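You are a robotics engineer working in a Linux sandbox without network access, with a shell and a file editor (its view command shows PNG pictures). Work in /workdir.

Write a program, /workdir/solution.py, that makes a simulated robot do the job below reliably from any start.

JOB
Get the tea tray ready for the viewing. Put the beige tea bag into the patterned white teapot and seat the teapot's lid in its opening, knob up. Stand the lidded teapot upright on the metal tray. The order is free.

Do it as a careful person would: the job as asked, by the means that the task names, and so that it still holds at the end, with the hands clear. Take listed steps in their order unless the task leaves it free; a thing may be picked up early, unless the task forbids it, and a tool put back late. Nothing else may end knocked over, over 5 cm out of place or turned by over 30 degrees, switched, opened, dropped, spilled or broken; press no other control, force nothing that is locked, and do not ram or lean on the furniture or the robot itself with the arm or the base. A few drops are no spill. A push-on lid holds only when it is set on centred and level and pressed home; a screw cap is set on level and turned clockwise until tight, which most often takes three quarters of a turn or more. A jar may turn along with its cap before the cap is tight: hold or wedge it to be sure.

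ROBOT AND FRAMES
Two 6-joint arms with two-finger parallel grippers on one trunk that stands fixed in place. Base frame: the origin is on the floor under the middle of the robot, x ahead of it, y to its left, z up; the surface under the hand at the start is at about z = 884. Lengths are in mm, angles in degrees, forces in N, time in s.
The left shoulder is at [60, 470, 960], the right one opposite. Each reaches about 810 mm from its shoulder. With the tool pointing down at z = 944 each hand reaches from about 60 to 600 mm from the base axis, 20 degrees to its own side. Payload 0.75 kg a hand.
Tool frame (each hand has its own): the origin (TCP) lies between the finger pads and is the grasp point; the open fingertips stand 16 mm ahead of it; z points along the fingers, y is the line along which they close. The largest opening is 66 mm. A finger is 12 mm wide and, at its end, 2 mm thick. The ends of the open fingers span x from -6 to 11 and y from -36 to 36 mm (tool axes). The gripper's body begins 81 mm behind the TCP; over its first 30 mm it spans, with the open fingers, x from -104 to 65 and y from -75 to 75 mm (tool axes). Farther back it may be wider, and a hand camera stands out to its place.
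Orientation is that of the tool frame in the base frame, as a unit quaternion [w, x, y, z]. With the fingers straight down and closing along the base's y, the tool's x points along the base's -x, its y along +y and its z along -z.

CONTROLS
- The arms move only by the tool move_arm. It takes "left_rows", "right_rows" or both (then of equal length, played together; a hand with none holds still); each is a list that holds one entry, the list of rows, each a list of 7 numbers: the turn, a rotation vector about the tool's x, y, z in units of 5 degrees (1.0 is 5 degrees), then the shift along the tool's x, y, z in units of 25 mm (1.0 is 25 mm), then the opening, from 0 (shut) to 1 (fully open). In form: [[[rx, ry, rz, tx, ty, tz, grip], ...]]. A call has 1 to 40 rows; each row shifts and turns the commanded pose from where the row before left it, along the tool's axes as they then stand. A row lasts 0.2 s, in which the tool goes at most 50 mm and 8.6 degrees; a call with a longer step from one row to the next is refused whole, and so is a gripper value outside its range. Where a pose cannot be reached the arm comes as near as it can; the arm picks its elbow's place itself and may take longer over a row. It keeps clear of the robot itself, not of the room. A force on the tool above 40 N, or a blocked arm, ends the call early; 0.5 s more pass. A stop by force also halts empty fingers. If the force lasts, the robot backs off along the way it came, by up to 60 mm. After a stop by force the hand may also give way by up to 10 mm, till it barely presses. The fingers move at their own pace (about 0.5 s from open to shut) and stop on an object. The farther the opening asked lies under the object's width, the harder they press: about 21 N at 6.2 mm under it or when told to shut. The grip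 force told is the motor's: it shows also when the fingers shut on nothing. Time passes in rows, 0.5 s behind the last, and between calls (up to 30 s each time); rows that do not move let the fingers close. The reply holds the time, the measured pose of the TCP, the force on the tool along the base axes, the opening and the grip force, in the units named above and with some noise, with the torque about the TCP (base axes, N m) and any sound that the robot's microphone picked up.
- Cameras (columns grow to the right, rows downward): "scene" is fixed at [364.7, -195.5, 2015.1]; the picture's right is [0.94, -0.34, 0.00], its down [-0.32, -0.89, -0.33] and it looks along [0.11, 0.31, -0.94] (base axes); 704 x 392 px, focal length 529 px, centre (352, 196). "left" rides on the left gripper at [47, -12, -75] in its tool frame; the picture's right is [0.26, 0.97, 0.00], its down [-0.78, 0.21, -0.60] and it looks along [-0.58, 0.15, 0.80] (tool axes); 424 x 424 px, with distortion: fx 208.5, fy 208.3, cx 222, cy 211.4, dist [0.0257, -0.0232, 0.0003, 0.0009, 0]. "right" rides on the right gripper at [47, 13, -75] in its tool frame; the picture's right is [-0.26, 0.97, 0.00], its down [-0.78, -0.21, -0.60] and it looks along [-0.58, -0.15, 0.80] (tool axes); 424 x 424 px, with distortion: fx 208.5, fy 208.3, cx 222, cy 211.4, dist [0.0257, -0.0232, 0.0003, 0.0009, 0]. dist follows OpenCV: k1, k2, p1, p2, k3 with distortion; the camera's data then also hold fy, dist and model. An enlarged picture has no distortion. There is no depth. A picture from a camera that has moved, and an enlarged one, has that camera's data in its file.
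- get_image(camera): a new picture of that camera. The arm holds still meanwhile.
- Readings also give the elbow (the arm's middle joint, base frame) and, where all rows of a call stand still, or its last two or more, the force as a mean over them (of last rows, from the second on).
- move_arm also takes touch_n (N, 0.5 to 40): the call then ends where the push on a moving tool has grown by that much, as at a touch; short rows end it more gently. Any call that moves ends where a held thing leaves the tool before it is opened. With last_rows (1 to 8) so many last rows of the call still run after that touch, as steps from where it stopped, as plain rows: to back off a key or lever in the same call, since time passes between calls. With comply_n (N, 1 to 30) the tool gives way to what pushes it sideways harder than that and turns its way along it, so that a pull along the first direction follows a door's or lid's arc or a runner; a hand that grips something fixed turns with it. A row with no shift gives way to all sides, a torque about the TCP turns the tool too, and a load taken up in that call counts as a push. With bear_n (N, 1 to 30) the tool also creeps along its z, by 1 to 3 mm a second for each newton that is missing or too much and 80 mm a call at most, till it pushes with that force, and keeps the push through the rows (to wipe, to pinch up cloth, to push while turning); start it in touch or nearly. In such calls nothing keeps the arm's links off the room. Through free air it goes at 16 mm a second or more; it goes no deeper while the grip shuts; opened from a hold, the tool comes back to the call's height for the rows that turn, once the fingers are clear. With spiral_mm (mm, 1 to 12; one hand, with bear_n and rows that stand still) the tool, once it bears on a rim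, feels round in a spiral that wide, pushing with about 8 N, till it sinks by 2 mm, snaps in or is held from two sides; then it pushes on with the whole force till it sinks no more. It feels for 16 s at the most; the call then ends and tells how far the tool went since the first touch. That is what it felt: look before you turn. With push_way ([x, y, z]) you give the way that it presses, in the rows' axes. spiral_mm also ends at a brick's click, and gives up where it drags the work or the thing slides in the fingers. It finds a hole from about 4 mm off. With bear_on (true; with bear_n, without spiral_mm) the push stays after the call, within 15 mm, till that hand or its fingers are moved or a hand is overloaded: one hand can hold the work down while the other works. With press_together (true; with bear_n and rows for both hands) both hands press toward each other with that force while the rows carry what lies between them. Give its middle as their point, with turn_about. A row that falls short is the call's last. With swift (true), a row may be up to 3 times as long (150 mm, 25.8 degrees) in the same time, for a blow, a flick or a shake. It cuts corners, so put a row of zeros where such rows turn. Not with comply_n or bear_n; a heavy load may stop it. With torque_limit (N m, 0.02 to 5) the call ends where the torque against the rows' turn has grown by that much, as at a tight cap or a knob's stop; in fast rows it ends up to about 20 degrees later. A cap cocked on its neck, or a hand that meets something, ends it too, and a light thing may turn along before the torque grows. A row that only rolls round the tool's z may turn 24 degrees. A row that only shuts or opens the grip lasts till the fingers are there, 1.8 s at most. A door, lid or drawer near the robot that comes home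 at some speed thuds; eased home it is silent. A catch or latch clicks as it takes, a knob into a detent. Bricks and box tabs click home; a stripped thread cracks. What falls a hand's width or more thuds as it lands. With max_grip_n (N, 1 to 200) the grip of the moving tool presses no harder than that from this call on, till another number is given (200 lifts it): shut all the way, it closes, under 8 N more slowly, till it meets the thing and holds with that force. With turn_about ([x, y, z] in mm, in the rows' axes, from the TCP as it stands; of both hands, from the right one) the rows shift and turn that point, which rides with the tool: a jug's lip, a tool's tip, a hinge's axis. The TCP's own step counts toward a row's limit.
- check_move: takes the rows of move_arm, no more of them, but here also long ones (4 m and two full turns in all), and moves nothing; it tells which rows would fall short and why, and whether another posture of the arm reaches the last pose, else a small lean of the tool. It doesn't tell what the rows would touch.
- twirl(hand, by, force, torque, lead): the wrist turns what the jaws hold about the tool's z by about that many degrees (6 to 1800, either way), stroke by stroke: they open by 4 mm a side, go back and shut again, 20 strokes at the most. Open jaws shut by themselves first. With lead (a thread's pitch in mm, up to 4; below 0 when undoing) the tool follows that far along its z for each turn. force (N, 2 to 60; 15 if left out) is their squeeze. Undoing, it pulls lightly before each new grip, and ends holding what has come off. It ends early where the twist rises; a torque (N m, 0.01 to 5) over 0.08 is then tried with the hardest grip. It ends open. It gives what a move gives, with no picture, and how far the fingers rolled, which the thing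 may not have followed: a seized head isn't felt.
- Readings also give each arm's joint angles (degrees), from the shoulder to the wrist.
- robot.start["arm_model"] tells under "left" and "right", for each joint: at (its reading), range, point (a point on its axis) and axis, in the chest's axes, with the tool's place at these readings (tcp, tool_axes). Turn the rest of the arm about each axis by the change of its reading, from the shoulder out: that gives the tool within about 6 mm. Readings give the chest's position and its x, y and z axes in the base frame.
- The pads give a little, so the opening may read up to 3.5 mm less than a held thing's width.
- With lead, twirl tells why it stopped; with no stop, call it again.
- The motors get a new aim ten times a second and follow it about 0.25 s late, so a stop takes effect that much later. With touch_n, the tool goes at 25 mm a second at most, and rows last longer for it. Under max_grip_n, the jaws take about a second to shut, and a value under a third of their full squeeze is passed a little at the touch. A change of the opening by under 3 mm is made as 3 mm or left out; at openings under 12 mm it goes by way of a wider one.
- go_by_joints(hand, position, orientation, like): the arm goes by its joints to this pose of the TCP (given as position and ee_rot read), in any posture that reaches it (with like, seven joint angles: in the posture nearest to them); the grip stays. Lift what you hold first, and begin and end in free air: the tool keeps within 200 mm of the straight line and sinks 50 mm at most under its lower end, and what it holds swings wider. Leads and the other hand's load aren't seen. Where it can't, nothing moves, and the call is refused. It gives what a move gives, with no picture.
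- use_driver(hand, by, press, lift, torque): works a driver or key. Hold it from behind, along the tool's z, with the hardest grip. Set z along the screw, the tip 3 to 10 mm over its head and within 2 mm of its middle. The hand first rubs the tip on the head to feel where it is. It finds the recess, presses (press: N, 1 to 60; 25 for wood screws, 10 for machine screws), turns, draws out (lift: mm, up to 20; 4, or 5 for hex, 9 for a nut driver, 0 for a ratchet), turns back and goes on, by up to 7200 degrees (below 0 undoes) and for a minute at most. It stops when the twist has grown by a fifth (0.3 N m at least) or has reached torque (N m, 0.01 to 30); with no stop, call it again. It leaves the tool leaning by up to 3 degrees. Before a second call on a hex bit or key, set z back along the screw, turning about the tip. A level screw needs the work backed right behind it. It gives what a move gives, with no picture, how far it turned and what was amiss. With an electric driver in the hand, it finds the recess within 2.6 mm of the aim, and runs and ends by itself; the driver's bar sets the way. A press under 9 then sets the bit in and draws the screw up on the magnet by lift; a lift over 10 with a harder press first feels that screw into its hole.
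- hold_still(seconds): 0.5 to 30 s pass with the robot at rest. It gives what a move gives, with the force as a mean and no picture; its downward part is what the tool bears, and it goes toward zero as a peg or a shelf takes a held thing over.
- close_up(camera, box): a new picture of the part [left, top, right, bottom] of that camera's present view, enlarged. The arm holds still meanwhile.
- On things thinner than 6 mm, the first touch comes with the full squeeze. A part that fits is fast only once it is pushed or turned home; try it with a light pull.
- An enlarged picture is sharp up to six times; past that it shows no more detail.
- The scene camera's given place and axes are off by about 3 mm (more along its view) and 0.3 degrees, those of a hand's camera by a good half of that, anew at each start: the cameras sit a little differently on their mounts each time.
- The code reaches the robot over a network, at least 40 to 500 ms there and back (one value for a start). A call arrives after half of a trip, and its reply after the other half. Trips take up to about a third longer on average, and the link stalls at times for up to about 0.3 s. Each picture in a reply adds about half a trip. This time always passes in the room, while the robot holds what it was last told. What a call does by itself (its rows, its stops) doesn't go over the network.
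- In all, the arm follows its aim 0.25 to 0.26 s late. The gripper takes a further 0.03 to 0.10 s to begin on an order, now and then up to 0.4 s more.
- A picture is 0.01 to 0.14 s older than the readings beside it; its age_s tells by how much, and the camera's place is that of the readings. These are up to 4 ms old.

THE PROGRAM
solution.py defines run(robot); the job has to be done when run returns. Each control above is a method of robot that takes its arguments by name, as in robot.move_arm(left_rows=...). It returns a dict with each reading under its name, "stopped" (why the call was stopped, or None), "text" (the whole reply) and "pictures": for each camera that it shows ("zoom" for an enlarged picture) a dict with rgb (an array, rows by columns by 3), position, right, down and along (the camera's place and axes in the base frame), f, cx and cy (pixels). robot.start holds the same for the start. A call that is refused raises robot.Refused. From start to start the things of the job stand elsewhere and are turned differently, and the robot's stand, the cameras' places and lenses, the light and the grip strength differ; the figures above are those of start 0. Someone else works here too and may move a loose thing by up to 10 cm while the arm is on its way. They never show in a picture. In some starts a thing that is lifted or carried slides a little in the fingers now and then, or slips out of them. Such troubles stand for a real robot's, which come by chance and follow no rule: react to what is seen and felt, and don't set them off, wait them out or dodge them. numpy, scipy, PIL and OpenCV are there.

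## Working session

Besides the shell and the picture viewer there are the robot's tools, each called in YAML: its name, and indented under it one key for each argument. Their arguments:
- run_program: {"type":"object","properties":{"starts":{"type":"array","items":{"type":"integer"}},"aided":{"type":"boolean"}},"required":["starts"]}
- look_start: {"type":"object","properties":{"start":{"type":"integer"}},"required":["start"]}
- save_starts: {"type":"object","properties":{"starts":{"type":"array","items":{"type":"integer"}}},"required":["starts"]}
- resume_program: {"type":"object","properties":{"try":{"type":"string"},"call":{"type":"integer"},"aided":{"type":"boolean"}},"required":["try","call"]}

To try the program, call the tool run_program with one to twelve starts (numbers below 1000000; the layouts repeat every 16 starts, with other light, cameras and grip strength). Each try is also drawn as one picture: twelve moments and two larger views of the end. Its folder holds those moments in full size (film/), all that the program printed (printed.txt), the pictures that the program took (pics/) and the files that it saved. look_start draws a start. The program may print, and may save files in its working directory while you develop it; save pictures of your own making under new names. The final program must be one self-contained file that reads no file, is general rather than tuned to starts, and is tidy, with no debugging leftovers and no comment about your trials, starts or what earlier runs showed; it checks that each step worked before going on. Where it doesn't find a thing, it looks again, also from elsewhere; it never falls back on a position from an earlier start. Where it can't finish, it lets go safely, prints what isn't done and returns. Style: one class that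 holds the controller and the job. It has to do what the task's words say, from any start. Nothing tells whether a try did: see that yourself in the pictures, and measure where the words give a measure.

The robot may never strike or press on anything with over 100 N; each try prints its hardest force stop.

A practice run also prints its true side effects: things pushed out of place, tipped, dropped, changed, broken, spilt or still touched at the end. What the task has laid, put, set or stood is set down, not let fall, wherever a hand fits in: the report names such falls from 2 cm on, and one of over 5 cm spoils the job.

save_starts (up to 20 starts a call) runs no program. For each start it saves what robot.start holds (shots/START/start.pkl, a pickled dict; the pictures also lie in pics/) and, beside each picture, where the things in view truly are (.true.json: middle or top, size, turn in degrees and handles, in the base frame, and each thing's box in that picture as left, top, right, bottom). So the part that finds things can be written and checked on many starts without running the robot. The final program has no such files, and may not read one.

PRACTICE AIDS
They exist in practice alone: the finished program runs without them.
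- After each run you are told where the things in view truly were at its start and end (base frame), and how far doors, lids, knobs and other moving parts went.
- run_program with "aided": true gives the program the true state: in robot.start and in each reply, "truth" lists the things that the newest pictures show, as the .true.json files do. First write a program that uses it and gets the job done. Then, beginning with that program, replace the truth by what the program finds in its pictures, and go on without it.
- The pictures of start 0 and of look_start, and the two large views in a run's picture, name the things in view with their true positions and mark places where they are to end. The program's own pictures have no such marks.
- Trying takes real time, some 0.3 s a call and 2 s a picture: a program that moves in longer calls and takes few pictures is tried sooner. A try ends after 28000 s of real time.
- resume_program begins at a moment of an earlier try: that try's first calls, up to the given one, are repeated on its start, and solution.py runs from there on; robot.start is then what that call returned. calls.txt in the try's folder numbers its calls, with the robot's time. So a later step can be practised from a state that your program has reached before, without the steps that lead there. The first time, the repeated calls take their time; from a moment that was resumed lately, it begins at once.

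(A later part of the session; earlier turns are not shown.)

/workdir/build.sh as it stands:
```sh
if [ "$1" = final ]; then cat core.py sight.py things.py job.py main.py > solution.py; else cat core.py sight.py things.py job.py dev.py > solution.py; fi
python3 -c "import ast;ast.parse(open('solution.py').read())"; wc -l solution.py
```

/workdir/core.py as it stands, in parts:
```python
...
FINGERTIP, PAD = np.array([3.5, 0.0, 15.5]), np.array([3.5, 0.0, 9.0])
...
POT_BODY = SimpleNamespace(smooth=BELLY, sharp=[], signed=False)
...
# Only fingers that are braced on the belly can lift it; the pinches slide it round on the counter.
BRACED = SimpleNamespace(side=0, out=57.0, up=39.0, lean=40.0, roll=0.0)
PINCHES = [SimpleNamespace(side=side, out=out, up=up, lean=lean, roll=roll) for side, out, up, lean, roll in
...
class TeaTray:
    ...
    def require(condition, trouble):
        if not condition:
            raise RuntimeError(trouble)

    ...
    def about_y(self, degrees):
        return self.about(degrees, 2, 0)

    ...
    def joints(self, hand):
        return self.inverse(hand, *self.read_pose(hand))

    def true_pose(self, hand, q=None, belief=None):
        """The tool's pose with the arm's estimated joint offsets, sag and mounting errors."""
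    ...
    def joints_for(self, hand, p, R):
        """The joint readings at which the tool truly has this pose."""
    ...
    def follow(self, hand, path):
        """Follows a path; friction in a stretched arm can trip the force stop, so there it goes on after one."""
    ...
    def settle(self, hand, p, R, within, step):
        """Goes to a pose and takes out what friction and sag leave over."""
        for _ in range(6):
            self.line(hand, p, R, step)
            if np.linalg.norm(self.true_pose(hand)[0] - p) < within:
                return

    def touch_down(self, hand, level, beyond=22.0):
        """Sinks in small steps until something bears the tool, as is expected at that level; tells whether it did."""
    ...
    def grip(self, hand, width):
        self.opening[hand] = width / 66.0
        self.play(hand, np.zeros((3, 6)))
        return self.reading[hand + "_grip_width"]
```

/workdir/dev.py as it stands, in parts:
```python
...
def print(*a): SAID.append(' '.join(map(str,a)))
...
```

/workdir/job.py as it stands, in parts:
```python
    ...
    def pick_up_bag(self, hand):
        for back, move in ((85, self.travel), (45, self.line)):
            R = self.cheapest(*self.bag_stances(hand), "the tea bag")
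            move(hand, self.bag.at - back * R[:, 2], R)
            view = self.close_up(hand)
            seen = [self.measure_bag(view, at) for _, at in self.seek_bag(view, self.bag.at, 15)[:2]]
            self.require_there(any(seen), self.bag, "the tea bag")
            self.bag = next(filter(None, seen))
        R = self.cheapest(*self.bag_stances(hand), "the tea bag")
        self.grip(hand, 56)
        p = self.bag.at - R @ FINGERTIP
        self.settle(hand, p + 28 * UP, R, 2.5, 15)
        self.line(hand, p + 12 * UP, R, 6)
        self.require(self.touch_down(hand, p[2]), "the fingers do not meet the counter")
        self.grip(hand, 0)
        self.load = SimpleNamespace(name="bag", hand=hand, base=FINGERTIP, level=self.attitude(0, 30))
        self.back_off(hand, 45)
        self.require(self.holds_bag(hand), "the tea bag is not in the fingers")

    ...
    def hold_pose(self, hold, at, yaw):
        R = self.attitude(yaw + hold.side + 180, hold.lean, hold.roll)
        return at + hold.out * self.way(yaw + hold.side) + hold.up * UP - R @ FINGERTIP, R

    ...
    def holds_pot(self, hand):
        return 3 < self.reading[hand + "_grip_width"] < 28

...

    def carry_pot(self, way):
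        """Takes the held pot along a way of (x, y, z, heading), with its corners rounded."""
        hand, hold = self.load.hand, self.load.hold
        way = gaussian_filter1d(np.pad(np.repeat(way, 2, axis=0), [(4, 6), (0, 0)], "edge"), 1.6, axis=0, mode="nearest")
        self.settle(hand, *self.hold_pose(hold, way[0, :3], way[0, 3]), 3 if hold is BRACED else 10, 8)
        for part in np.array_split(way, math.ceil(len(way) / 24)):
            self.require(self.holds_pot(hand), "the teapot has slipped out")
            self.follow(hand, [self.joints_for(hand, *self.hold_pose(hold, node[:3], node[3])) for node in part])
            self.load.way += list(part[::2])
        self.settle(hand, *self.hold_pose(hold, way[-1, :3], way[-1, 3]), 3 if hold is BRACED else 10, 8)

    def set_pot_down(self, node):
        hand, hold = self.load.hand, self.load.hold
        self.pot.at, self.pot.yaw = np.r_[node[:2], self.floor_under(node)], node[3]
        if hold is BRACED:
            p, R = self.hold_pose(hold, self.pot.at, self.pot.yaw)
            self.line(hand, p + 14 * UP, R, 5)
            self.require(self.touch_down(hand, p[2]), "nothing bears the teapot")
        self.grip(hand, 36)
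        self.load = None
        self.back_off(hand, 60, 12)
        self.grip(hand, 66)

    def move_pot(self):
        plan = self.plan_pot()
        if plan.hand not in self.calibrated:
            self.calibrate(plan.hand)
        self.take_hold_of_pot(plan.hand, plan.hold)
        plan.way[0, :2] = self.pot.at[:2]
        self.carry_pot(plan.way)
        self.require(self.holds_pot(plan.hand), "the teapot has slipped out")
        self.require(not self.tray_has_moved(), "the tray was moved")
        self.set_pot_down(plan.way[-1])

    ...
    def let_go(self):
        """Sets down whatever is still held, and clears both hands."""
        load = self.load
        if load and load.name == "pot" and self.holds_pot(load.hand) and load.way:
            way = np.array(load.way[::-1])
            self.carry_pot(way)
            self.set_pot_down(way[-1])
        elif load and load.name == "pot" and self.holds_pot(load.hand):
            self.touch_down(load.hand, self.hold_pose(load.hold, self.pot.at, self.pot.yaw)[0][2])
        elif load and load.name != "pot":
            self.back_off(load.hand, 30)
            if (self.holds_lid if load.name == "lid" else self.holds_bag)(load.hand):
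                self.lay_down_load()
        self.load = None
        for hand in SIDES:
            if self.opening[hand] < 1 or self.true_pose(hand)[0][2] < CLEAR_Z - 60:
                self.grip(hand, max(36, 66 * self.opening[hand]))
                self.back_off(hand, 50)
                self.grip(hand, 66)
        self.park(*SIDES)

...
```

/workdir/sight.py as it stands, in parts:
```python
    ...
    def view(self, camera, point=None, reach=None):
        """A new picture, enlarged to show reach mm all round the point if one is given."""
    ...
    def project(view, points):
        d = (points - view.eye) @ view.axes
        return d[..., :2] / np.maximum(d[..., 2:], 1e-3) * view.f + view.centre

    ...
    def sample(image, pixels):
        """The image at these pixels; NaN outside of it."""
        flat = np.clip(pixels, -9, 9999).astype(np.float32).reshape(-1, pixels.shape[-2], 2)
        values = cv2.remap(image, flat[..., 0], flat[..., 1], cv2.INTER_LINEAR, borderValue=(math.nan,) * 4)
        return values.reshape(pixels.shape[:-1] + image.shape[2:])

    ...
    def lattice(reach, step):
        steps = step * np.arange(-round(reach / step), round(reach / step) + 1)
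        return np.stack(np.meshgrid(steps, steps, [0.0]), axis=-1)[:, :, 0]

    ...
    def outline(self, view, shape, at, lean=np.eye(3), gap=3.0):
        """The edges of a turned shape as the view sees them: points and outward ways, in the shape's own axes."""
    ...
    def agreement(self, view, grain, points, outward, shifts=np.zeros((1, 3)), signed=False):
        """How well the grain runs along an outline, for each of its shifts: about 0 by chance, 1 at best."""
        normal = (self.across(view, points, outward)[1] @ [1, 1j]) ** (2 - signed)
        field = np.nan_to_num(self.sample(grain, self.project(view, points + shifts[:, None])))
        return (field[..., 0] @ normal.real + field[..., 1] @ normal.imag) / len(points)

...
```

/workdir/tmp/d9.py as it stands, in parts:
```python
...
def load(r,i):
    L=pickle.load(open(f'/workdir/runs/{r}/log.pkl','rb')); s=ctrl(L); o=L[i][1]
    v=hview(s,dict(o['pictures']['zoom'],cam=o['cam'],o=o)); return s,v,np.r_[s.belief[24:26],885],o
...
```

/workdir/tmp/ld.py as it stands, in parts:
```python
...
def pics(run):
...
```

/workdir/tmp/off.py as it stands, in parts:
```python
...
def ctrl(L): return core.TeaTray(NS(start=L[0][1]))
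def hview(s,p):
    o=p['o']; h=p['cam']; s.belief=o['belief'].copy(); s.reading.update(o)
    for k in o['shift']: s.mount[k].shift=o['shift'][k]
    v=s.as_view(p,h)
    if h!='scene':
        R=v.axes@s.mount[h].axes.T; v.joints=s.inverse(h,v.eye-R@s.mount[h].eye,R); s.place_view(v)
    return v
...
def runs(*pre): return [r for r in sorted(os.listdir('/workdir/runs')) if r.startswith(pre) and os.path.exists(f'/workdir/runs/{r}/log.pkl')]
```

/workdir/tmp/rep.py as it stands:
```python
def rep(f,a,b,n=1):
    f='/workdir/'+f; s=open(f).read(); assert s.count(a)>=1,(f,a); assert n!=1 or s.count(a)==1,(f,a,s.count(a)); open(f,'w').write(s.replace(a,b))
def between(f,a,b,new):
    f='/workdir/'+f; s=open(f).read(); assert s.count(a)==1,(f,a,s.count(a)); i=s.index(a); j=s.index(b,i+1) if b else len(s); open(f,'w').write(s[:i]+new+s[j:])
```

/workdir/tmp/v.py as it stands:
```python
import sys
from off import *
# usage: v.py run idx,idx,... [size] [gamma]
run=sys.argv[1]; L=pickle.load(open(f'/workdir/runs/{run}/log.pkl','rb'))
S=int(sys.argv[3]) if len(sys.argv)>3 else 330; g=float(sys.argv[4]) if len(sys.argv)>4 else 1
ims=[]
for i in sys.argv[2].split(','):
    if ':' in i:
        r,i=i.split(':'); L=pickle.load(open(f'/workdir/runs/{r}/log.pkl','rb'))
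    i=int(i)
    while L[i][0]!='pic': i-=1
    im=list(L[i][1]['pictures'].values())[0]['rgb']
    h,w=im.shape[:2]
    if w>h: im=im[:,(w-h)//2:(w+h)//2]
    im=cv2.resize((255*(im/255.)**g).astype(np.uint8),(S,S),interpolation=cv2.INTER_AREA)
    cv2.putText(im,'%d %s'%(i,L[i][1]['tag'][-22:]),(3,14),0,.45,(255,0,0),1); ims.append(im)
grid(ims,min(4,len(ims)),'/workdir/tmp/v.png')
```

```bash
cd /workdir; cat things.py
```

```text
    # ---- things in pictures

    def beyond_tray(self, points, tray=None):
        """How far points lie beyond the tray's flat, along its length and its width."""
        tray = tray or self.tray
        return np.abs((points[..., :2] - tray.at[:2]) @ self.about_z(tray.yaw)[:2, :2]) - TRAY_FLAT

    def at_a_cup(self, points):
        return np.any([np.linalg.norm((points - cup)[..., :2], axis=-1) < 75 for cup in self.tray.cups], axis=0)

    def on_bare_counter(self, points):
        off_pot = np.linalg.norm((points - self.pot.at)[..., :2], axis=-1) > 45
        return off_pot & (self.beyond_tray(points).max(axis=-1) > 25)

    def floor_under(self, point):
        return COUNTER_Z + TRAY_FLOOR * (self.beyond_tray(point).max() < 0)

    def is_white(self, view, point):
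        grey = self.sample(view.grey, self.project(view, point + self.lattice(18, 3.0)))
        return bool(np.percentile(np.nan_to_num(grey), 20) > 0.55 * np.percentile(view.grey, 80))

    @staticmethod
    def peaks(score, places, least, apart):
        """A map's peaks as (score, place), with the best first."""
        found = (score > least) & (score == cv2.dilate(score, np.ones((apart, apart))))
        return sorted(zip(score[found], places[found]), key=lambda pair: -pair[0])

    def around(self, image, radius):
        """Twelve copies of a map, shifted so that each shows one of the neighbours at that radius."""
        spokes = (radius * self.way(np.arange(0, 360, 30))[:, :2]).round().astype(int)
        return np.array([np.roll(image, spoke, (0, 1)) for spoke in spokes])

    def spout_holes(self, view, near, reach):
        """The places under black dots with a bright lip, as the spout's mouth is."""
        places = near + self.lattice(reach + 7, 1.0)
        pixels = self.project(view, places + POT_HEIGHT * UP)
        grey = np.nan_to_num(self.sample(cv2.GaussianBlur(view.grey, (0, 0), 0.6), pixels))
        lip = np.sort(np.max([self.around(grey, radius) for radius in (3.2, 4.6, 6)], axis=0), axis=0)[1]
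        depth = (lip - 2 * cv2.blur(grey, (3, 3))) / np.percentile(view.grey, 80)
        return [at for _, at in self.peaks(depth[7:-7, 7:-7], places[7:-7, 7:-7], 0.25, 15)]

    def seek_pot(self, view, near, reach):
        found = self.seek(view, OPEN_POT, near, reach, 4.0)[:2]
        return self.seek(view, LIDDED_POT, near, reach, 3.0)[:3] + found if self.bag_in else found

    def measure_pot(self, view, near):
        """The open or lidded pot near a point, as a body at the right distance from a spout's mouth, or None."""
        holes = self.spout_holes(view, near, 110 + SPOUT_OUT)[:8]
        places = np.reshape(np.reshape(holes, (-1, 1, 3)) + SPOUT_OUT * self.way(np.arange(360.0)), (-1, 3))
        for shape, least in ((OPEN_POT, 0.8), (LIDDED_POT, 0.22)) if holes else ():
            grain = self.grain(view, 1.5 * view.f / np.linalg.norm(near - view.eye), shape.signed)
            points, outward = self.outline(view, shape, near)
            score = self.agreement(view, grain, near + points, outward, places - near, shape.signed)
            best = np.argmax(score - 0.4 * self.at_a_cup(places))
            hole, at = holes[best // 360], places[best]
            fit = self.pinpoint(view, shape, np.r_[at[:2], self.floor_under(at)], 4)
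            lidded = self.is_white(view, fit.top)
            if (fit.score > least and lidded == (shape is LIDDED_POT)
                    and abs(np.linalg.norm((fit.at - hole)[:2]) - SPOUT_OUT) < 7):
                at = np.r_[fit.at[:2], self.floor_under(at)]
                return SimpleNamespace(at=at, yaw=self.heading(at - hole), lidded=lidded,
                                       shut=lidded and not self.lid_gapes(view, at))
        return None

    def lid_gapes(self, view, at):
        """Whether a dark crescent of the mouth shows beside the lid of a pot that stands here."""
        spokes = self.way(np.arange(0, 360, 5.0))[:, None] * np.arange(24, 37, 0.4)[:, None]
        grey = self.sample(view.grey, self.project(view, at + POT_HEIGHT * UP + spokes))
        banks = np.minimum(grey[:, :8].max(axis=1), grey[:, -12:].max(axis=1))
        return np.sum((banks > 0.5 * np.median(np.nan_to_num(grey))) & (grey.min(axis=1) < 0.5 * banks)) > 5

    def seek_lid(self, view, near, reach):
        return [(score, at) for score, at in self.seek(view, LID, near, reach, 3.0) if self.on_bare_counter(at)]

    def measure_lid(self, view, near):
        fit = self.pinpoint(view, LID, np.r_[near[:2], COUNTER_Z], 20)
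        if fit.score > 0.38 and self.is_white(view, fit.top) and self.on_bare_counter(fit.at):
            return SimpleNamespace(at=np.r_[fit.at[:2], COUNTER_Z])
        return None

    @staticmethod
    def yellowness(rgb):
        return (rgb[..., 0] - rgb[..., 2]) / (rgb.sum(axis=-1) + 60)

    def seek_bag(self, view, near, reach):
        """Places of bag-sized patches that are yellower than all round them, as (score, place) with the best first."""
        places = near + self.lattice(reach + 45, 3.0)
        rgb = self.sample(view.rgb, self.project(view, places + 8 * UP))
        lit = np.nan_to_num(rgb.max(axis=-1)) > 0.3 * np.percentile(view.grey, 90)
        yellow = cv2.blur(np.where(lit, self.yellowness(rgb), np.median(self.yellowness(view.rgb))), (7, 7))
        score = yellow - np.sort(self.around(yellow, 14), axis=0)[-2]
        return self.peaks(np.where(self.on_bare_counter(places), score, 0), places, 0.008, 21)

    def measure_bag(self, view, near):
        """The place and heading of a bag that lies at about this point, or None."""
        rgb = self.sample(view.rgb, self.project(view, near + self.lattice(50, 1.0) + 8 * UP))
        lit = np.nan_to_num(rgb.max(axis=-1)) > 0.3 * np.percentile(view.grey, 90)
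        if lit[42:59, 42:59].mean() < 0.7:
            return None
        ground = np.percentile(self.yellowness(rgb[lit]), 35)
        yellow = cv2.GaussianBlur(np.where(lit, self.yellowness(rgb) - ground, 0), (0, 0), 1.0)
        level = np.median(yellow[42:59, 42:59])
        patches = cv2.connectedComponents(cv2.morphologyEx(np.uint8(yellow > 0.6 * level), cv2.MORPH_OPEN, np.ones((7, 7))))[1]
        if not (0.035 < level < 0.3 and patches[50, 50]):
            return None
        patch, grey = np.uint8(patches == patches[50, 50]), np.nan_to_num(rgb.mean(axis=-1))
        round_it = cv2.dilate(patch, np.ones((21, 21))) > cv2.dilate(patch, np.ones((9, 9)))
        (x, y), sides, yaw = cv2.minAreaRect(cv2.findNonZero(patch))
        if min(sides) > 16 and 26 < max(sides) < 62 and np.mean(grey[round_it] > np.median(grey[patch > 0])) > 0.7:
            return SimpleNamespace(at=near + [x - 50, y - 50, 0], yaw=yaw)
        return None

    def yellow_at(self, view, point, radius):
        """The yellowness of the pixels within that radius of a point."""
        rows, columns = np.indices(view.grey.shape)
        x, y = self.project(view, point)
        inside = np.hypot(columns - x, rows - y) < radius * view.f / np.linalg.norm(point - view.eye)
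        return cv2.GaussianBlur(self.yellowness(view.rgb), (0, 0), 1.0)[inside]

    def match_tray(self, view, near, reach, step, yaws):
        """The best score, place and heading for the tray's rim."""
        grain = self.grain(view, max(0.5 * step, 4) * view.f / np.linalg.norm(near - view.eye), faint=8.0)
        shifts = self.lattice(reach, step).reshape(-1, 3)
        best = -1, near, 0
        for yaw in yaws:
            points, outward = self.tray_outline(yaw)
            score = self.agreement(view, grain, near + points, outward, shifts)
            if score.max() > best[0]:
                best = score.max(), near + shifts[score.argmax()], yaw
        return best

    def seek_tray(self, view, near, reach):
        return [self.match_tray(view, near, min(reach, 420), 10.0, range(0, 180, 5))[:2]]

    def measure_tray(self, view, near):
        """The tray at about this point, with the cups on it as columns of (place, radius, top), or None."""
        _, at, yaw = self.match_tray(view, near, 30, 6.0, range(0, 180, 3))
        score, at, yaw = self.match_tray(view, at, 9, 1.0, yaw + np.arange(-3, 3.1, 0.5))
        if score < 0.24:
            return None
        tray, top = SimpleNamespace(at=at, yaw=yaw, cups=[], columns=[]), COUNTER_Z + TRAY_FLOOR + CUP_HEIGHT
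        others = [self.pot.at] if self.pot else []
        for score, cup in self.seek(view, CUP, at + TRAY_FLOOR * UP, 210, 2.0):
            apart = all(np.linalg.norm(cup - other) > 70 for other in others + tray.cups)
            if score > 0.5 and apart and self.beyond_tray(cup, tray).max() < 10:
                tray.cups.append(cup)
                tray.columns += [(cup, 44, top)] + [(handle, 11, top - 6) for handle in self.cup_handles(view, cup)]
        return tray

    def cup_handles(self, view, at):
        """Where a cup's handle may be: two edges run out from the cup there for a handle's length, and no farther."""
        grain = self.grain(view, 0.7, faint=1.0)
        turns = self.about_z(np.arange(0, 360, 3))

        def edges(outs):
            points = np.array([[out, side, 48] for out in outs for side in (-6, 6)])
            return np.array([self.agreement(view, grain, at + points @ R.T, np.tile(R[:, 1], (len(points), 1)))[0]
                             for R in turns])

        score = edges(range(48, 63, 2)) - np.maximum(maximum_filter1d(edges(range(76, 100, 4)), 5, mode="wrap"), 0)
        likely = (score > 0.7 * score.max()) & (score == maximum_filter1d(score, 9, mode="wrap"))
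        return at + 58 * turns[likely, :, 0]
```

```bash
cd /workdir/tmp; cat off.py; cat ld.py; python3 - <<'E'
import pickle
for r in ['019_start5','019_start12']:
    L=pickle.load(open(f'/workdir/runs/{r}/log.pkl','rb'))
    print(r,[(i,l[1]['tag']) for i,l in enumerate(L) if l[0]=='pic' and l[1]['tag'] in('shut','up')])
E
```

```text
import sys; sys.path.insert(0,'/workdir')
from ld import *
import os,json,time,types
from types import SimpleNamespace as NS
core=types.ModuleType('core'); sys.modules['core']=core
exec(''.join(open('/workdir/'+f).read() for f in os.environ.get('PARTS','core.py sight.py things.py job.py').split() if os.path.exists('/workdir/'+f)),core.__dict__)
from core import *
def ctrl(L): return core.TeaTray(NS(start=L[0][1]))
def hview(s,p):
    o=p['o']; h=p['cam']; s.belief=o['belief'].copy(); s.reading.update(o)
    for k in o['shift']: s.mount[k].shift=o['shift'][k]
    v=s.as_view(p,h)
    if h!='scene':
        R=v.axes@s.mount[h].axes.T; v.joints=s.inverse(h,v.eye-R@s.mount[h].eye,R); s.place_view(v)
    return v
def plane(s,v,c,u,w,r0,r1,z0,z1,res=.2,gam=1):
    a,b=np.meshgrid(np.arange(r0,r1,res),np.arange(z1,z0,-res))
    uv=s.project(v,c+a[...,None]*u+b[...,None]*w).astype(np.float32); im=cv2.remap(v.rgb,uv[...,0],uv[...,1],cv2.INTER_CUBIC).clip(0,255)
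    return (255*(im/255.)**gam).astype(np.uint8)
def show(v,g=2): return (255*(v.rgb/255.)**g).astype(np.uint8).copy()
def dots(s,v,im,P,col=(255,0,0),r=0):
    for u in s.project(v,np.reshape(P,(-1,3))): cv2.circle(im,tuple(int(round(k)) for k in u.clip(-99,9999)),r,col,-1 if r<2 else 1)
def way(a): return np.array([np.cos(np.radians(a)),np.sin(np.radians(a)),0])
def truth(T):
    yaw=T['teapot']['yaw']; o=NS(pot=np.r_[T['teapot']['centre'][:2],T['teapot']['centre'][2]-47]+2.8*way(yaw),yaw=yaw)
    if 'tea tray' in T:
        o.tray_yaw=ty=T['tea tray']['yaw']; o.tray=np.array(T['tea tray']['top']); o.cups=[o.tray+x*way(ty)+y*way(ty+90) for x,y in((-145,-80),(30,-85))]
    if 'teapot lid' in T: o.lid=np.array(T['teapot lid']['centre'])-[0,0,16]
    if 'tea bag' in T: o.bag=np.r_[T['tea bag']['centre'][:2],885]
    return o
def layout(i):
    T={}
    for k in (i,i%16,i%16+16):
      for f in glob.glob(f'/workdir/shots/{k}/pics/*.true.json'):
        for t in json.load(open(f))['things']: T.setdefault(t['name'],t)
    return truth(T)
def fresh(i=0): return core.TeaTray(NS(start=pickle.load(open(f'/workdir/shots/{i}/start.pkl','rb'))))
def runs(*pre): return [r for r in sorted(os.listdir('/workdir/runs')) if r.startswith(pre) and os.path.exists(f'/workdir/runs/{r}/log.pkl')]
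import pickle,cv2,numpy as np,glob
np.set_printoptions(precision=3,suppress=True,linewidth=160)
def pics(run):
    L=pickle.load(open(f'/workdir/runs/{run}/log.pkl','rb'))
    out=[]
    for k,o in L:
        if k!='pic': last=o
        if k=='pic':
            o={**last,**o}
            p=dict(list(o['pictures'].values())[0]); p.update(tag=o['tag'],cam=o['cam'],o=o); out.append(p)
    return L,out
def grid(ims,n,path,size=None):
    if size: ims=[cv2.resize(i,size,interpolation=cv2.INTER_AREA) for i in ims]
    while len(ims)%n: ims=ims+[ims[0]*0]
    cv2.imwrite(path,np.vstack([np.hstack(ims[i:i+n]) for i in range(0,len(ims),n)])[...,::-1])
019_start5 [(94, 'shut'), (97, 'up'), (143, 'shut'), (146, 'up'), (201, 'shut'), (204, 'up'), (247, 'shut'), (250, 'up'), (298, 'shut'), (301, 'up'), (347, 'shut'), (350, 'up'), (395, 'shut'), (398, 'up'), (436, 'shut'), (441, 'up'), (486, 'shut'), (489, 'up')]
019_start12 [(90, 'shut'), (94, 'up'), (137, 'shut'), (141, 'up'), (187, 'shut'), (192, 'up'), (233, 'shut'), (236, 'up'), (284, 'shut'), (287, 'up'), (325, 'shut'), (330, 'up'), (370, 'shut'), (377, 'up'), (413, 'shut'), (420, 'up'), (460, 'shut'), (467, 'up')]
```

```bash
cd /workdir/tmp; python3 v.py 019_start5 94,97,143,146,247,250,395,398,019_start12:284,287,325,330,370,377,460,467 300
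```

```text
(no output)
```

View /workdir/tmp/v.png

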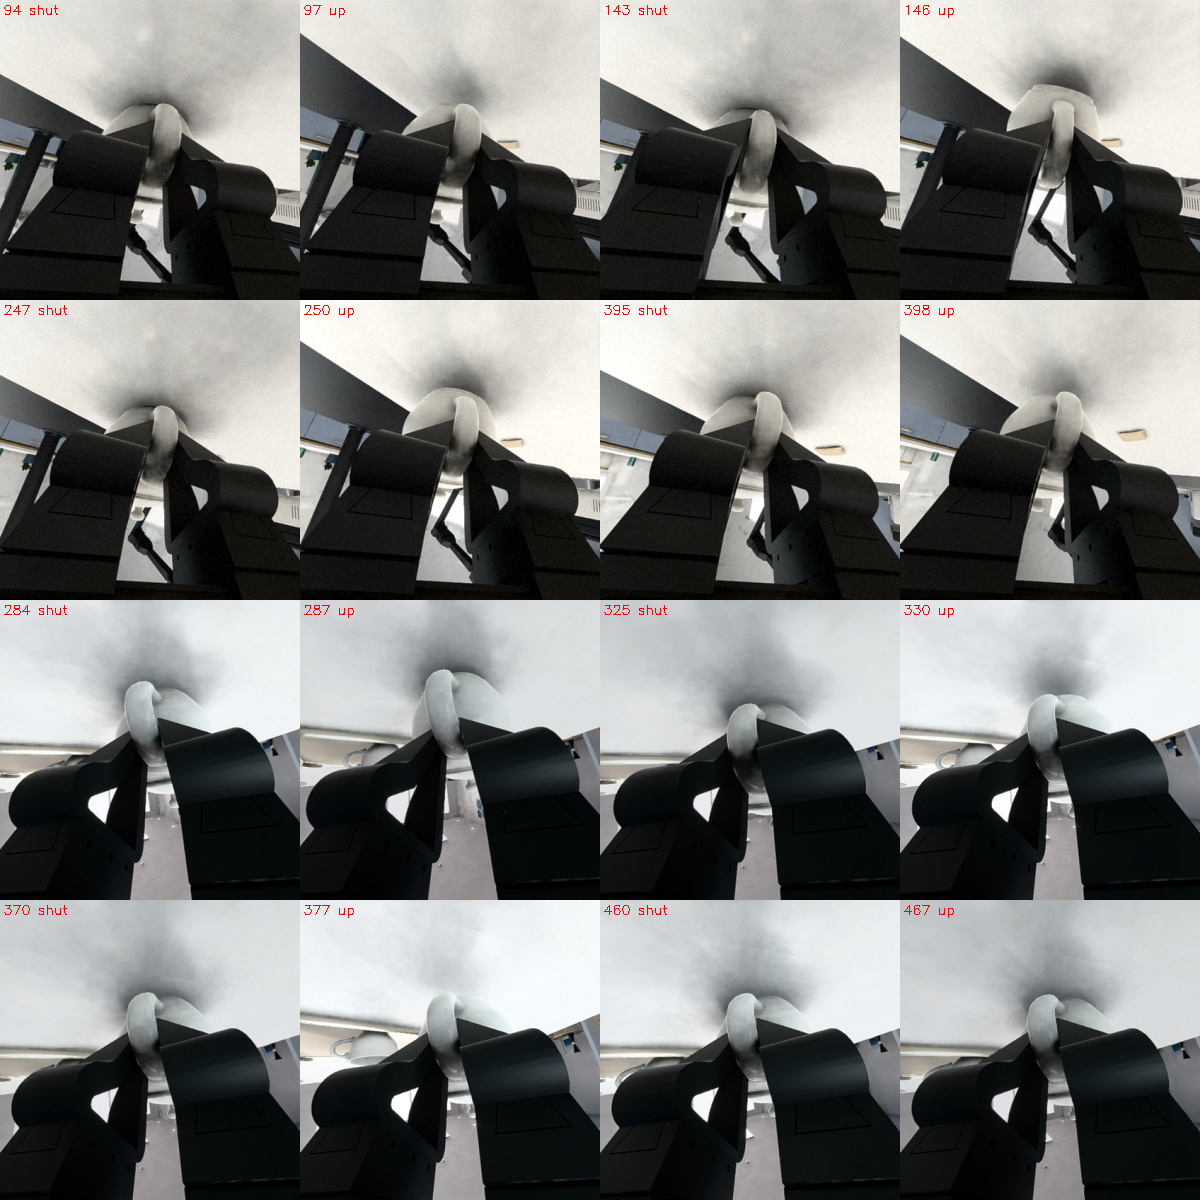

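```bash
cd /workdir/tmp; sed -n '/EXP 69/,$p' ../runs/019_start12/notes.txt | cut -c1-170 | grep -v survey | head -70; python3 - <<'E'
from off import *
L=pickle.load(open('/workdir/runs/019_start12/log.pkl','rb'))
s=ctrl(L)
for a,b in((370,377),(460,467),(413,420)):
  for i in range(a-1,b):
    o=L[i][1]
    if L[i][0]=='move':
        s.reading.update(o); s.belief=o['belief']
        h='left' if 'left_rows' in o['args'] else 'right'
        print(i,h,s.true_pose(h)[0].round(1),s.joints(h).round(1),o[h+'_force'],len(o['args'][h+'_rows'][0]),o['stopped'] and o['stopped'][:60])
E
```

```text
#236 EXP 69 39 w 7.4 7.4 pushed 1 t0 tilt 7 rose 22.0
#258 touch True sunk 15.0 n 21 over 1.1 fz 3 q2 61
#271 see_pot r True 0.44/0.63 t3 d[ 0.1  1.2 -0.3]
#283 take_hold_of_pot w9.0 f27 q2 49 lean 41
#287 EXP 45 39 w 9.0 10.6 pushed 17 t0 tilt 9 rose 5.0
#303 touch True sunk 0.3 n 15 over 19.0 fz 9 q2 50
#316 see_pot r True 0.44/0.65 t2 d[0.7 1.2 0.2]
#324 take_hold_of_pot w5.8 f26 q2 41 lean 40
#330 EXP 54 33 w 5.8 6.7 pushed 8 t1 tilt 2 rose 29.0
#347 touch True sunk 3.6 n 16 over 7.6 fz 1 q2 46
#360 see_pot r True 0.46/0.62 t4 d[ 0.5 -0.8  0.1]
#369 take_hold_of_pot w7.0 f26 q2 36 lean 40
#377 EXP 54 45 w 7.0 7.0 pushed 6 t0 tilt 1 rose 52.0
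#378    STOP row 9 (right hand): the force on the tool passed its limit at 40 q2 [90, 33]
#390 touch True sunk 14.6 n 11 over -2.2 fz -7 q2 36
#403 see_pot r True 0.48/0.63 t4 d[ 0.8 -1.2  0 ]
#412 take_hold_of_pot w9.1 f26 q2 27 lean 40
#420 EXP 54 51 w 9.1 9.1 pushed 8 t0 tilt 2 rose 19.0
#434 touch True sunk 6.6 n 13 over 2.0 fz -2 q2 30
#447 see_pot r True 0.49/0.53 t3 d[ 1.1  0  -0.5]
#459 take_hold_of_pot w7.0 f27 q2 16 lean 41
#467 EXP 51 28 w 7.0 7.0 pushed 12 t0 tilt 1 rose 1.0
#487 touch True sunk 8.6 n 19 over 14.3 fz 8 q2 30
369 right [333.9 141.2 942.3] [ 73.1  53.1  36.  -29.2  64.2  49.2] [-7.4, -21.5, 0.6] 3 None
371 right [338.1 139.1 972.5] [ 72.7  55.2  26.  -27.9  71.6  45.1] [-5.5, -20.5, -6.4] 7 None
372 right [334.5 140.4 972.8] [ 73.1  55.2  26.  -28.1  71.7  45. ] [-0.9, -6.0, -10.0] 2 None
373 right [336.8 140.9 973.2] [ 72.9  55.2  26.1 -27.9  71.2  44.8] [8.8, 36.4, 0.0] 2 None
374 right [335.8 140.5 989.9] [ 73.   55.3  23.  -27.8  73.3  44.8] [6.5, 19.0, -2.6] 2 None
375 right [335.3 140.4 965.5] [ 73.   54.8  28.2 -28.2  70.2  45.6] [10.3, 38.5, 0.2] 2 None
376 right [337.6 140.7 992.8] [ 72.9  55.1  23.  -27.9  72.9  44.4] [-5.0, -21.2, -8.0] 3 None
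459 right [353.1 153.9 941.9] [ 72.   63.6  16.4 -28.5  70.8  46.2] [1.1, 9.5, 5.9] 3 None
461 right [351.3 144.7 946.4] [ 71.8  63.2  15.3 -27.3  74.5  44. ] [3.6, 13.6, -7.3] 4 None
462 right [351.1 143.7 945.4] [ 71.8  61.6  18.6 -27.5  73.   44.7] [4.2, 14.3, -1.8] 3 None
463 right [352.1 142.1 969.3] [ 71.7  62.2  13.3 -27.4  76.2  43.8] [-0.5, -4.8, -1.3] 4 None
464 right [353.6 146.  941.4] [ 71.9  65.   13.  -28.2  74.9  43.8] [1.9, 7.7, -0.6] 2 None
465 right [350.2 142.2 978.8] [ 71.9  60.7  14.5 -27.4  75.8  43.2] [-1.4, -6.5, -1.4] 4 None
466 right [350.7 146.7 941.1] [ 72.   61.4  20.1 -28.3  71.3  45.8] [7.1, 21.8, 1.3] 4 None
412 right [342.3 146.6 952.1] [ 72.6  57.1  26.6 -28.6  68.4  46.7] [-10.0, -27.6, -0.3] 3 None
414 right [343.8 140.  977.4] [ 72.1  59.   17.5 -26.5  75.8  42.4] [-2.9, -6.8, -7.9] 6 None
415 right [343.5 141.3 986.4] [ 72.3  59.1  16.  -27.   76.1  42.3] [-1.8, -8.1, -3.0] 2 None
416 right [342.1 140.3 955.8] [ 72.4  59.6  20.2 -27.4  74.4  43.8] [5.9, 21.7, 0.7] 1 None
417 right [340.7 141.2 988.4] [ 72.6  59.   15.9 -27.2  76.6  42.4] [3.3, 8.9, -7.5] 5 None
418 right [342.  141.5 989.6] [ 72.5  58.4  17.  -27.2  75.7  42.7] [-2.1, -7.8, -4.4] 1 None
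419 right [343.  140.8 973.1] [ 72.4  59.5  17.5 -27.2  75.7  43.1] [1.5, 7.1, -6.0] 1 None
```

```bash
cd /workdir/tmp; cat > h1.py <<'E'
from off import *
import re
def droop(s,view,hold):
    p,R=view.pose
    hp,hR=s.hold_pose(hold,np.zeros(3),0.0)
    M=R@hR.T; foot=p-M@hp
    grain=s.grain(view,1.2)
    shifts=np.array([[a,b,c] for a in range(-9,10,2) for b in range(-6,7,2) for c in range(-9,10,2)],float)@M.T
    pivot=np.array([80,0,55.])
    out=[]
    for t in range(0,45,5):
        lean=M@s.about_y(-t); at=foot+M@pivot-lean@pivot
        pts,ow=s.outline(view,POT_BODY,at,lean,2.0)
        out.append(s.agreement(view,grain,at+pts@lean.T,ow@lean.T,shifts).max())
    return np.array(out)
for r in runs('019'):
    L,P=pics(r); s=ctrl(L)
    ex=[l.split() for l in open(f'/workdir/runs/{r}/notes.txt') if 'EXP' in l]
    for p,e in zip([p for p in P if p['tag']=='up'],ex):
        hold=NS(**{**vars(BRACED),'out':55,'up':44}); hold=NS(**{**vars(BRACED),'out':float(e[2]),'up':float(e[3])})
        d=droop(s,hview(s,p),hold)
        print(r[4:],e[2],e[3],'tilt',e[11],'est',5*d.argmax(),(100*d).round().astype(int))
E
python3 h1.py
```

```text
start1 57 39 tilt 1 est 0 [23 21 13  6  8  8  9 18 22]
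start1 63 39 tilt 1 est 0 [27 24 16 11  7  8 13 11 24]
start1 51 39 tilt 1 est 0 [23 17 12  6  6  9  7 19 22]
start1 69 39 tilt 13 est 5 [21 26 25 22 16 15 17 20 22]
start1 45 39 tilt 4 est 0 [24 18 17 18 15 13 11 13 19]
start1 54 33 tilt 4 est 0 [24 22 20 16 12 12 12 13 16]
start1 54 45 tilt 0 est 40 [23 16 13  6  6  6 11 15 23]
start1 54 51 tilt 0 est 0 [20 15 11  9  9  7 11 14 13]
start1 51 28 tilt 23 est 0 [19 13 15 12 17 17 18 18 13]
start12 57 39 tilt 1 est 40 [16 12 10  6  8 10 14 11 17]
start12 63 39 tilt 0 est 0 [19 14  8  7  8  9 15 15 15]
start12 51 39 tilt 1 est 40 [18 12  8  6  6  8 10  9 18]
start12 69 39 tilt 7 est 5 [28 29 22 16 15 10 13 14 16]
start12 45 39 tilt 9 est 10 [ 5 24 25 24 23 19 13  7  7]
start12 54 33 tilt 2 est 0 [19 17 17 13  7  7 10 11 10]
start12 54 45 tilt 1 est 40 [15 13 15  1  0 11 11 10 19]
start12 54 51 tilt 2 est 5 [19 20 19 18 14 14 13 12 11]
start12 51 28 tilt 1 est 10 [25 25 25 23 21 13  9 12  9]
start15 57 39 tilt 0 est 0 [25 18  5  4  5  7 11 10 12]
start15 63 39 tilt 2 est 0 [25 22  7  4  4  7 11 11 13]
start15 51 39 tilt 1 est 0 [24 18  3  3  4  9 12 11 11]
start15 69 39 tilt 15 est 5 [21 25 22 21 15 14 13 16 17]
start15 45 39 tilt 0 est 0 [21 17  5  5  7  6  8 10 15]
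start15 54 33 tilt 1 est 0 [21 13  4  5  6  9 10  9 14]
start15 54 45 tilt 1 est 0 [25 21 13  5  5  9 10 10 11]
start15 54 51 tilt 2 est 0 [26 20 15  6  6  8 11 11 10]
start15 51 28 tilt 26 est 25 [12 11 13 15 14 17 16 10 11]
start5 57 39 tilt 0 est 0 [18 18  5  6  7 10  9  9 15]
start5 63 39 tilt 25 est 0 [20 19 14 14 16 17 15 13 11]
start5 51 39 tilt 0 est 0 [18 16  8  9  9 10 11 12 15]
start5 69 39 tilt 12 est 5 [23 32 27 23 16 14 16 18 16]
start5 45 39 tilt 1 est 0 [18 13 12  6  7  7  7 11 14]
start5 54 33 tilt 26 est 0 [21 19 14 15 15 13 11  9  7]
start5 54 45 tilt 1 est 0 [17 14 14  8  7  7  7 12 13]
start5 54 51 tilt 0 est 0 [18 17 14 13  7  7  8 14 15]
start5 51 28 tilt 24 est 5 [13 14 13 14 14 13 11  7  3]
```

```bash
cd /workdir/tmp; cat > h2.py <<'E'
from off import *
for r in runs('019'):
    L,P=pics(r); s=ctrl(L)
    ex=[l.split() for l in open(f'/workdir/runs/{r}/notes.txt') if 'EXP' in l]
    for a,b,e in zip([p for p in P if p['tag']=='shut'],[p for p in P if p['tag']=='up'],ex):
        va,vb=hview(s,a),hview(s,b)
        p,R=va.pose
        res=[]
        for rad in (28,40):
          pts=p+R@FINGERTIP+s.lattice(rad,0.7)@va.axes.T
          px=s.project(va,pts)
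          for blur in (1.0,2.5):
            A,B=(s.sample(s.grain(v,blur,faint=1.0),px) for v in (va,vb))
            res.append(np.sum(A*B)/np.sqrt(np.sum(A*A)*np.sum(B*B)))
        print(r[4:],e[2],e[3],'w',e[5],e[6],'tilt',e[11],np.round(res,2))
E
python3 h2.py
```

```text
start1 57 39 w 6.2 6.2 tilt 1 [0.31 0.29 0.22 0.17]
start1 63 39 w 6.5 6.5 tilt 1 [0.36 0.36 0.26 0.23]
start1 51 39 w 6.5 6.5 tilt 1 [0.33 0.32 0.24 0.21]
start1 69 39 w 7.5 7.5 tilt 13 [0.27 0.36 0.13 0.19]
start1 45 39 w 9.0 9.0 tilt 4 [0.61 0.75 0.52 0.62]
start1 54 33 w 7.8 7.5 tilt 4 [0.51 0.6  0.43 0.51]
start1 54 45 w 7.2 7.2 tilt 0 [0.48 0.51 0.33 0.31]
start1 54 51 w 8.5 8.5 tilt 0 [0.56 0.6  0.42 0.4 ]
start1 51 28 w 14.0 14.0 tilt 23 [0.17 0.23 0.1  0.15]
start12 57 39 w 6.6 6.6 tilt 1 [0.35 0.26 0.26 0.19]
start12 63 39 w 6.4 6.4 tilt 0 [0.19 0.07 0.16 0.07]
start12 51 39 w 7.4 7.2 tilt 1 [0.44 0.39 0.34 0.29]
start12 69 39 w 7.4 7.4 tilt 7 [0.19 0.22 0.16 0.21]
start12 45 39 w 9.0 10.6 tilt 9 [0.26 0.4  0.26 0.39]
start12 54 33 w 5.8 6.7 tilt 2 [0.07 0.11 0.07 0.11]
start12 54 45 w 7.0 7.0 tilt 1 [0.46 0.44 0.39 0.35]
start12 54 51 w 9.1 9.1 tilt 2 [0.73 0.77 0.64 0.68]
start12 51 28 w 7.0 7.0 tilt 1 [0.71 0.84 0.69 0.83]
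start15 57 39 w 6.4 6.4 tilt 0 [0.32 0.29 0.28 0.26]
start15 63 39 w 6.4 6.4 tilt 2 [0.23 0.22 0.21 0.2 ]
start15 51 39 w 6.1 6.1 tilt 1 [0.27 0.23 0.24 0.21]
start15 69 39 w 8.0 8.0 tilt 15 [0.26 0.35 0.22 0.3 ]
start15 45 39 w 6.4 6.4 tilt 0 [0.34 0.32 0.27 0.25]
start15 54 33 w 5.8 5.8 tilt 1 [0.28 0.26 0.22 0.2 ]
start15 54 45 w 7.0 7.0 tilt 1 [0.44 0.46 0.38 0.38]
start15 54 51 w 8.3 8.3 tilt 2 [0.48 0.51 0.4  0.42]
start15 51 28 w 15.0 15.0 tilt 26 [0.28 0.41 0.19 0.28]
start5 57 39 w 6.1 6.1 tilt 0 [0.25 0.21 0.21 0.18]
start5 63 39 w 13.3 10.2 tilt 25 [0.22 0.31 0.17 0.24]
start5 51 39 w 6.1 6.1 tilt 0 [0.28 0.25 0.22 0.21]
start5 69 39 w 7.1 7.1 tilt 12 [0.3  0.4  0.22 0.3 ]
start5 45 39 w 6.5 6.5 tilt 1 [0.38 0.4  0.29 0.31]
start5 54 33 w 13.3 13.6 tilt 26 [0.22 0.31 0.17 0.24]
start5 54 45 w 7.5 7.5 tilt 1 [0.53 0.56 0.43 0.44]
start5 54 51 w 9.2 9.2 tilt 0 [0.6  0.63 0.52 0.55]
start5 51 28 w 13.9 13.6 tilt 24 [0.2  0.31 0.15 0.22]
```

```bash
cd /workdir/tmp; ls ../runs/016_start9; grep -n -B3 -m3 "no way" ../runs/018_start*/notes.txt | cut -c1-260; cat r1.py | head -50
```

```text
calls.txt
film
film.png
log.pkl
notes.txt
pics
printed.txt
solution.py
../runs/018_start12/notes.txt-39-#169 carry_pot w8.8 f26 q2 66 lean 40 T bag [319 147 906] pot [316 142 947] -127.0 t32 lid [346 147 994] t32
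../runs/018_start12/notes.txt-40-#186 touch True sunk 4.6 n 16 over 34.3 fz 20 q2 72
../runs/018_start12/notes.txt-41-#198 survey pot [306.6 159.3 885 ] -116 lidded 2 (0.52/0.53 t0) tray [732 144] 76 cols 4 inset -347 T bag [329 176 899] pot [308 162 932] -115.0 t0 lid [308 161 988] t0
../runs/018_start12/notes.txt:42:#198 !! there is no way to bring the teapot onto the tray
../runs/018_start12/notes.txt-43-#200 survey pot [306.7 159.6 885 ] -116 lidded 2 (0.52/0.59 t0) tray [732 144] 76 cols 4 inset -347 T bag [329 176 899] pot [308 162 932] -115.0 t0 lid [308 161 988] t0
../runs/018_start12/notes.txt:44:#200 !! there is no way to bring the teapot onto the tray
../runs/018_start12/notes.txt-45-#202 survey pot [306.7 159.5 885 ] -116 lidded 2 (0.52/0.57 t0) tray [732 144] 76 cols 4 inset -347 T bag [329 176 899] pot [308 162 932] -115.0 t0 lid [308 161 988] t0
../runs/018_start12/notes.txt:46:#202 !! there is no way to bring the teapot onto the tray
from off import *
for i in range(16):
    s=fresh(i); T=layout(i); s.calibrated=set(SIDES)
    s.tray=NS(at=np.r_[T.tray[:2],885],yaw=T.tray_yaw,columns=[c for k in T.cups for c in((k,44,951),(k+58*way(T.tray_yaw),11,945))])
    s.pot=NS(at=T.pot,yaw=T.yaw,lidded=False); s.lid=NS(at=T.lid); s.bag=NS(at=T.bag,yaw=0); s.ground=[T.pot,T.lid,T.bag,s.tray.at]
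    o=''
    def ln(c,R): k=np.unravel_index(c.argmin(),c.shape); return '%4d(%d,%d)'%(min(c.min(),9999),k[0]*7.5-90,k[1]*3)
    for h in SIDES: o+=' %s bag %s %s lid %s %s'%(h[0],ln(*s.bag_stances(h)),ln(*s.mouth_stances(h)),ln(*s.knob_stances(h)),ln(*s.seat_stances(h)))
    s.pot.lidded=True; t=time.time()
    for _ in range(3):
        p=s.plan_pot(); e=p.way[-1]; o+=' | %s%d/%d c%d L%d'%(p.hand[0],p.hold.side,p.hold.lean,p.cost,p.way[:,2].max()-885)
        s.pot.at,s.pot.yaw=np.r_[e[:2],885],e[3]
        if s.inset(s.pot.at)>0: o+=' in%d rm%d'%(s.inset(s.pot.at),s.room(s.pot.at+4*UP,s.pot.yaw)[0]); break
    print(i,o.replace('9999(-90,0)','-'))
```

```bash
cd /workdir/tmp; python3 - <<'E'
from rep import *
rep('core.py','out=57.0, up=39.0','out=55.0, up=43.0')
rep('job.py','''        self.grip(hand, 0)
        self.require(self.holds_pot(hand), "the teapot is not in the fingers")
        self.load = SimpleNamespace(name="pot", hand=hand, hold=hold, way=[])
''','''        width = self.grip(hand, 0)
        self.require(self.holds_pot(hand) and (hold is not BRACED or width < 10.5), "the handle is not deep in the fingers")
        self.load = SimpleNamespace(name="pot", hand=hand, hold=hold, width=width, way=[])

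    def require_firm_hold(self):
        hand = self.load.hand
        self.require(self.holds_pot(hand), "the teapot has slipped out")
        self.require(self.load.hold is not BRACED or abs(self.reading[hand + "_grip_width"] - self.load.width) < 1.7,
                     "the teapot slides in the fingers")
''')
between('job.py','    def carry_pot(self, way):','    def set_pot_down','''    def carry_pot(self, way, check=lambda: None):
        """Takes the held pot along a way of (x, y, z, heading), with its corners rounded."""
        hand, hold = self.load.hand, self.load.hold
        way = gaussian_filter1d(np.pad(np.repeat(way, 2, axis=0), [(4, 6), (0, 0)], "edge"), 1.6, axis=0, mode="nearest")
        self.settle(hand, *self.hold_pose(hold, way[0, :3], way[0, 3]), 3 if hold is BRACED else 10, 8)
        for part in np.array_split(way, math.ceil(len(way) / 16)):
            check()
            self.follow(hand, [self.joints_for(hand, *self.hold_pose(hold, node[:3], node[3])) for node in part])
            self.load.way += list(part[::2])
        self.settle(hand, *self.hold_pose(hold, way[-1, :3], way[-1, 3]), 3 if hold is BRACED else 10, 8)

''')
rep('job.py','self.carry_pot(plan.way)\n','self.carry_pot(plan.way, self.require_firm_hold)\n')
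rep('job.py','''            self.touch_down(load.hand, self.hold_pose(load.hold, self.pot.at, self.pot.yaw)[0][2])
''','''            self.touch_down(load.hand, self.hold_pose(load.hold, self.pot.at, self.pot.yaw)[0][2])
''')
E
cd ..; sh build.sh
```

```text
1351 solution.py
```

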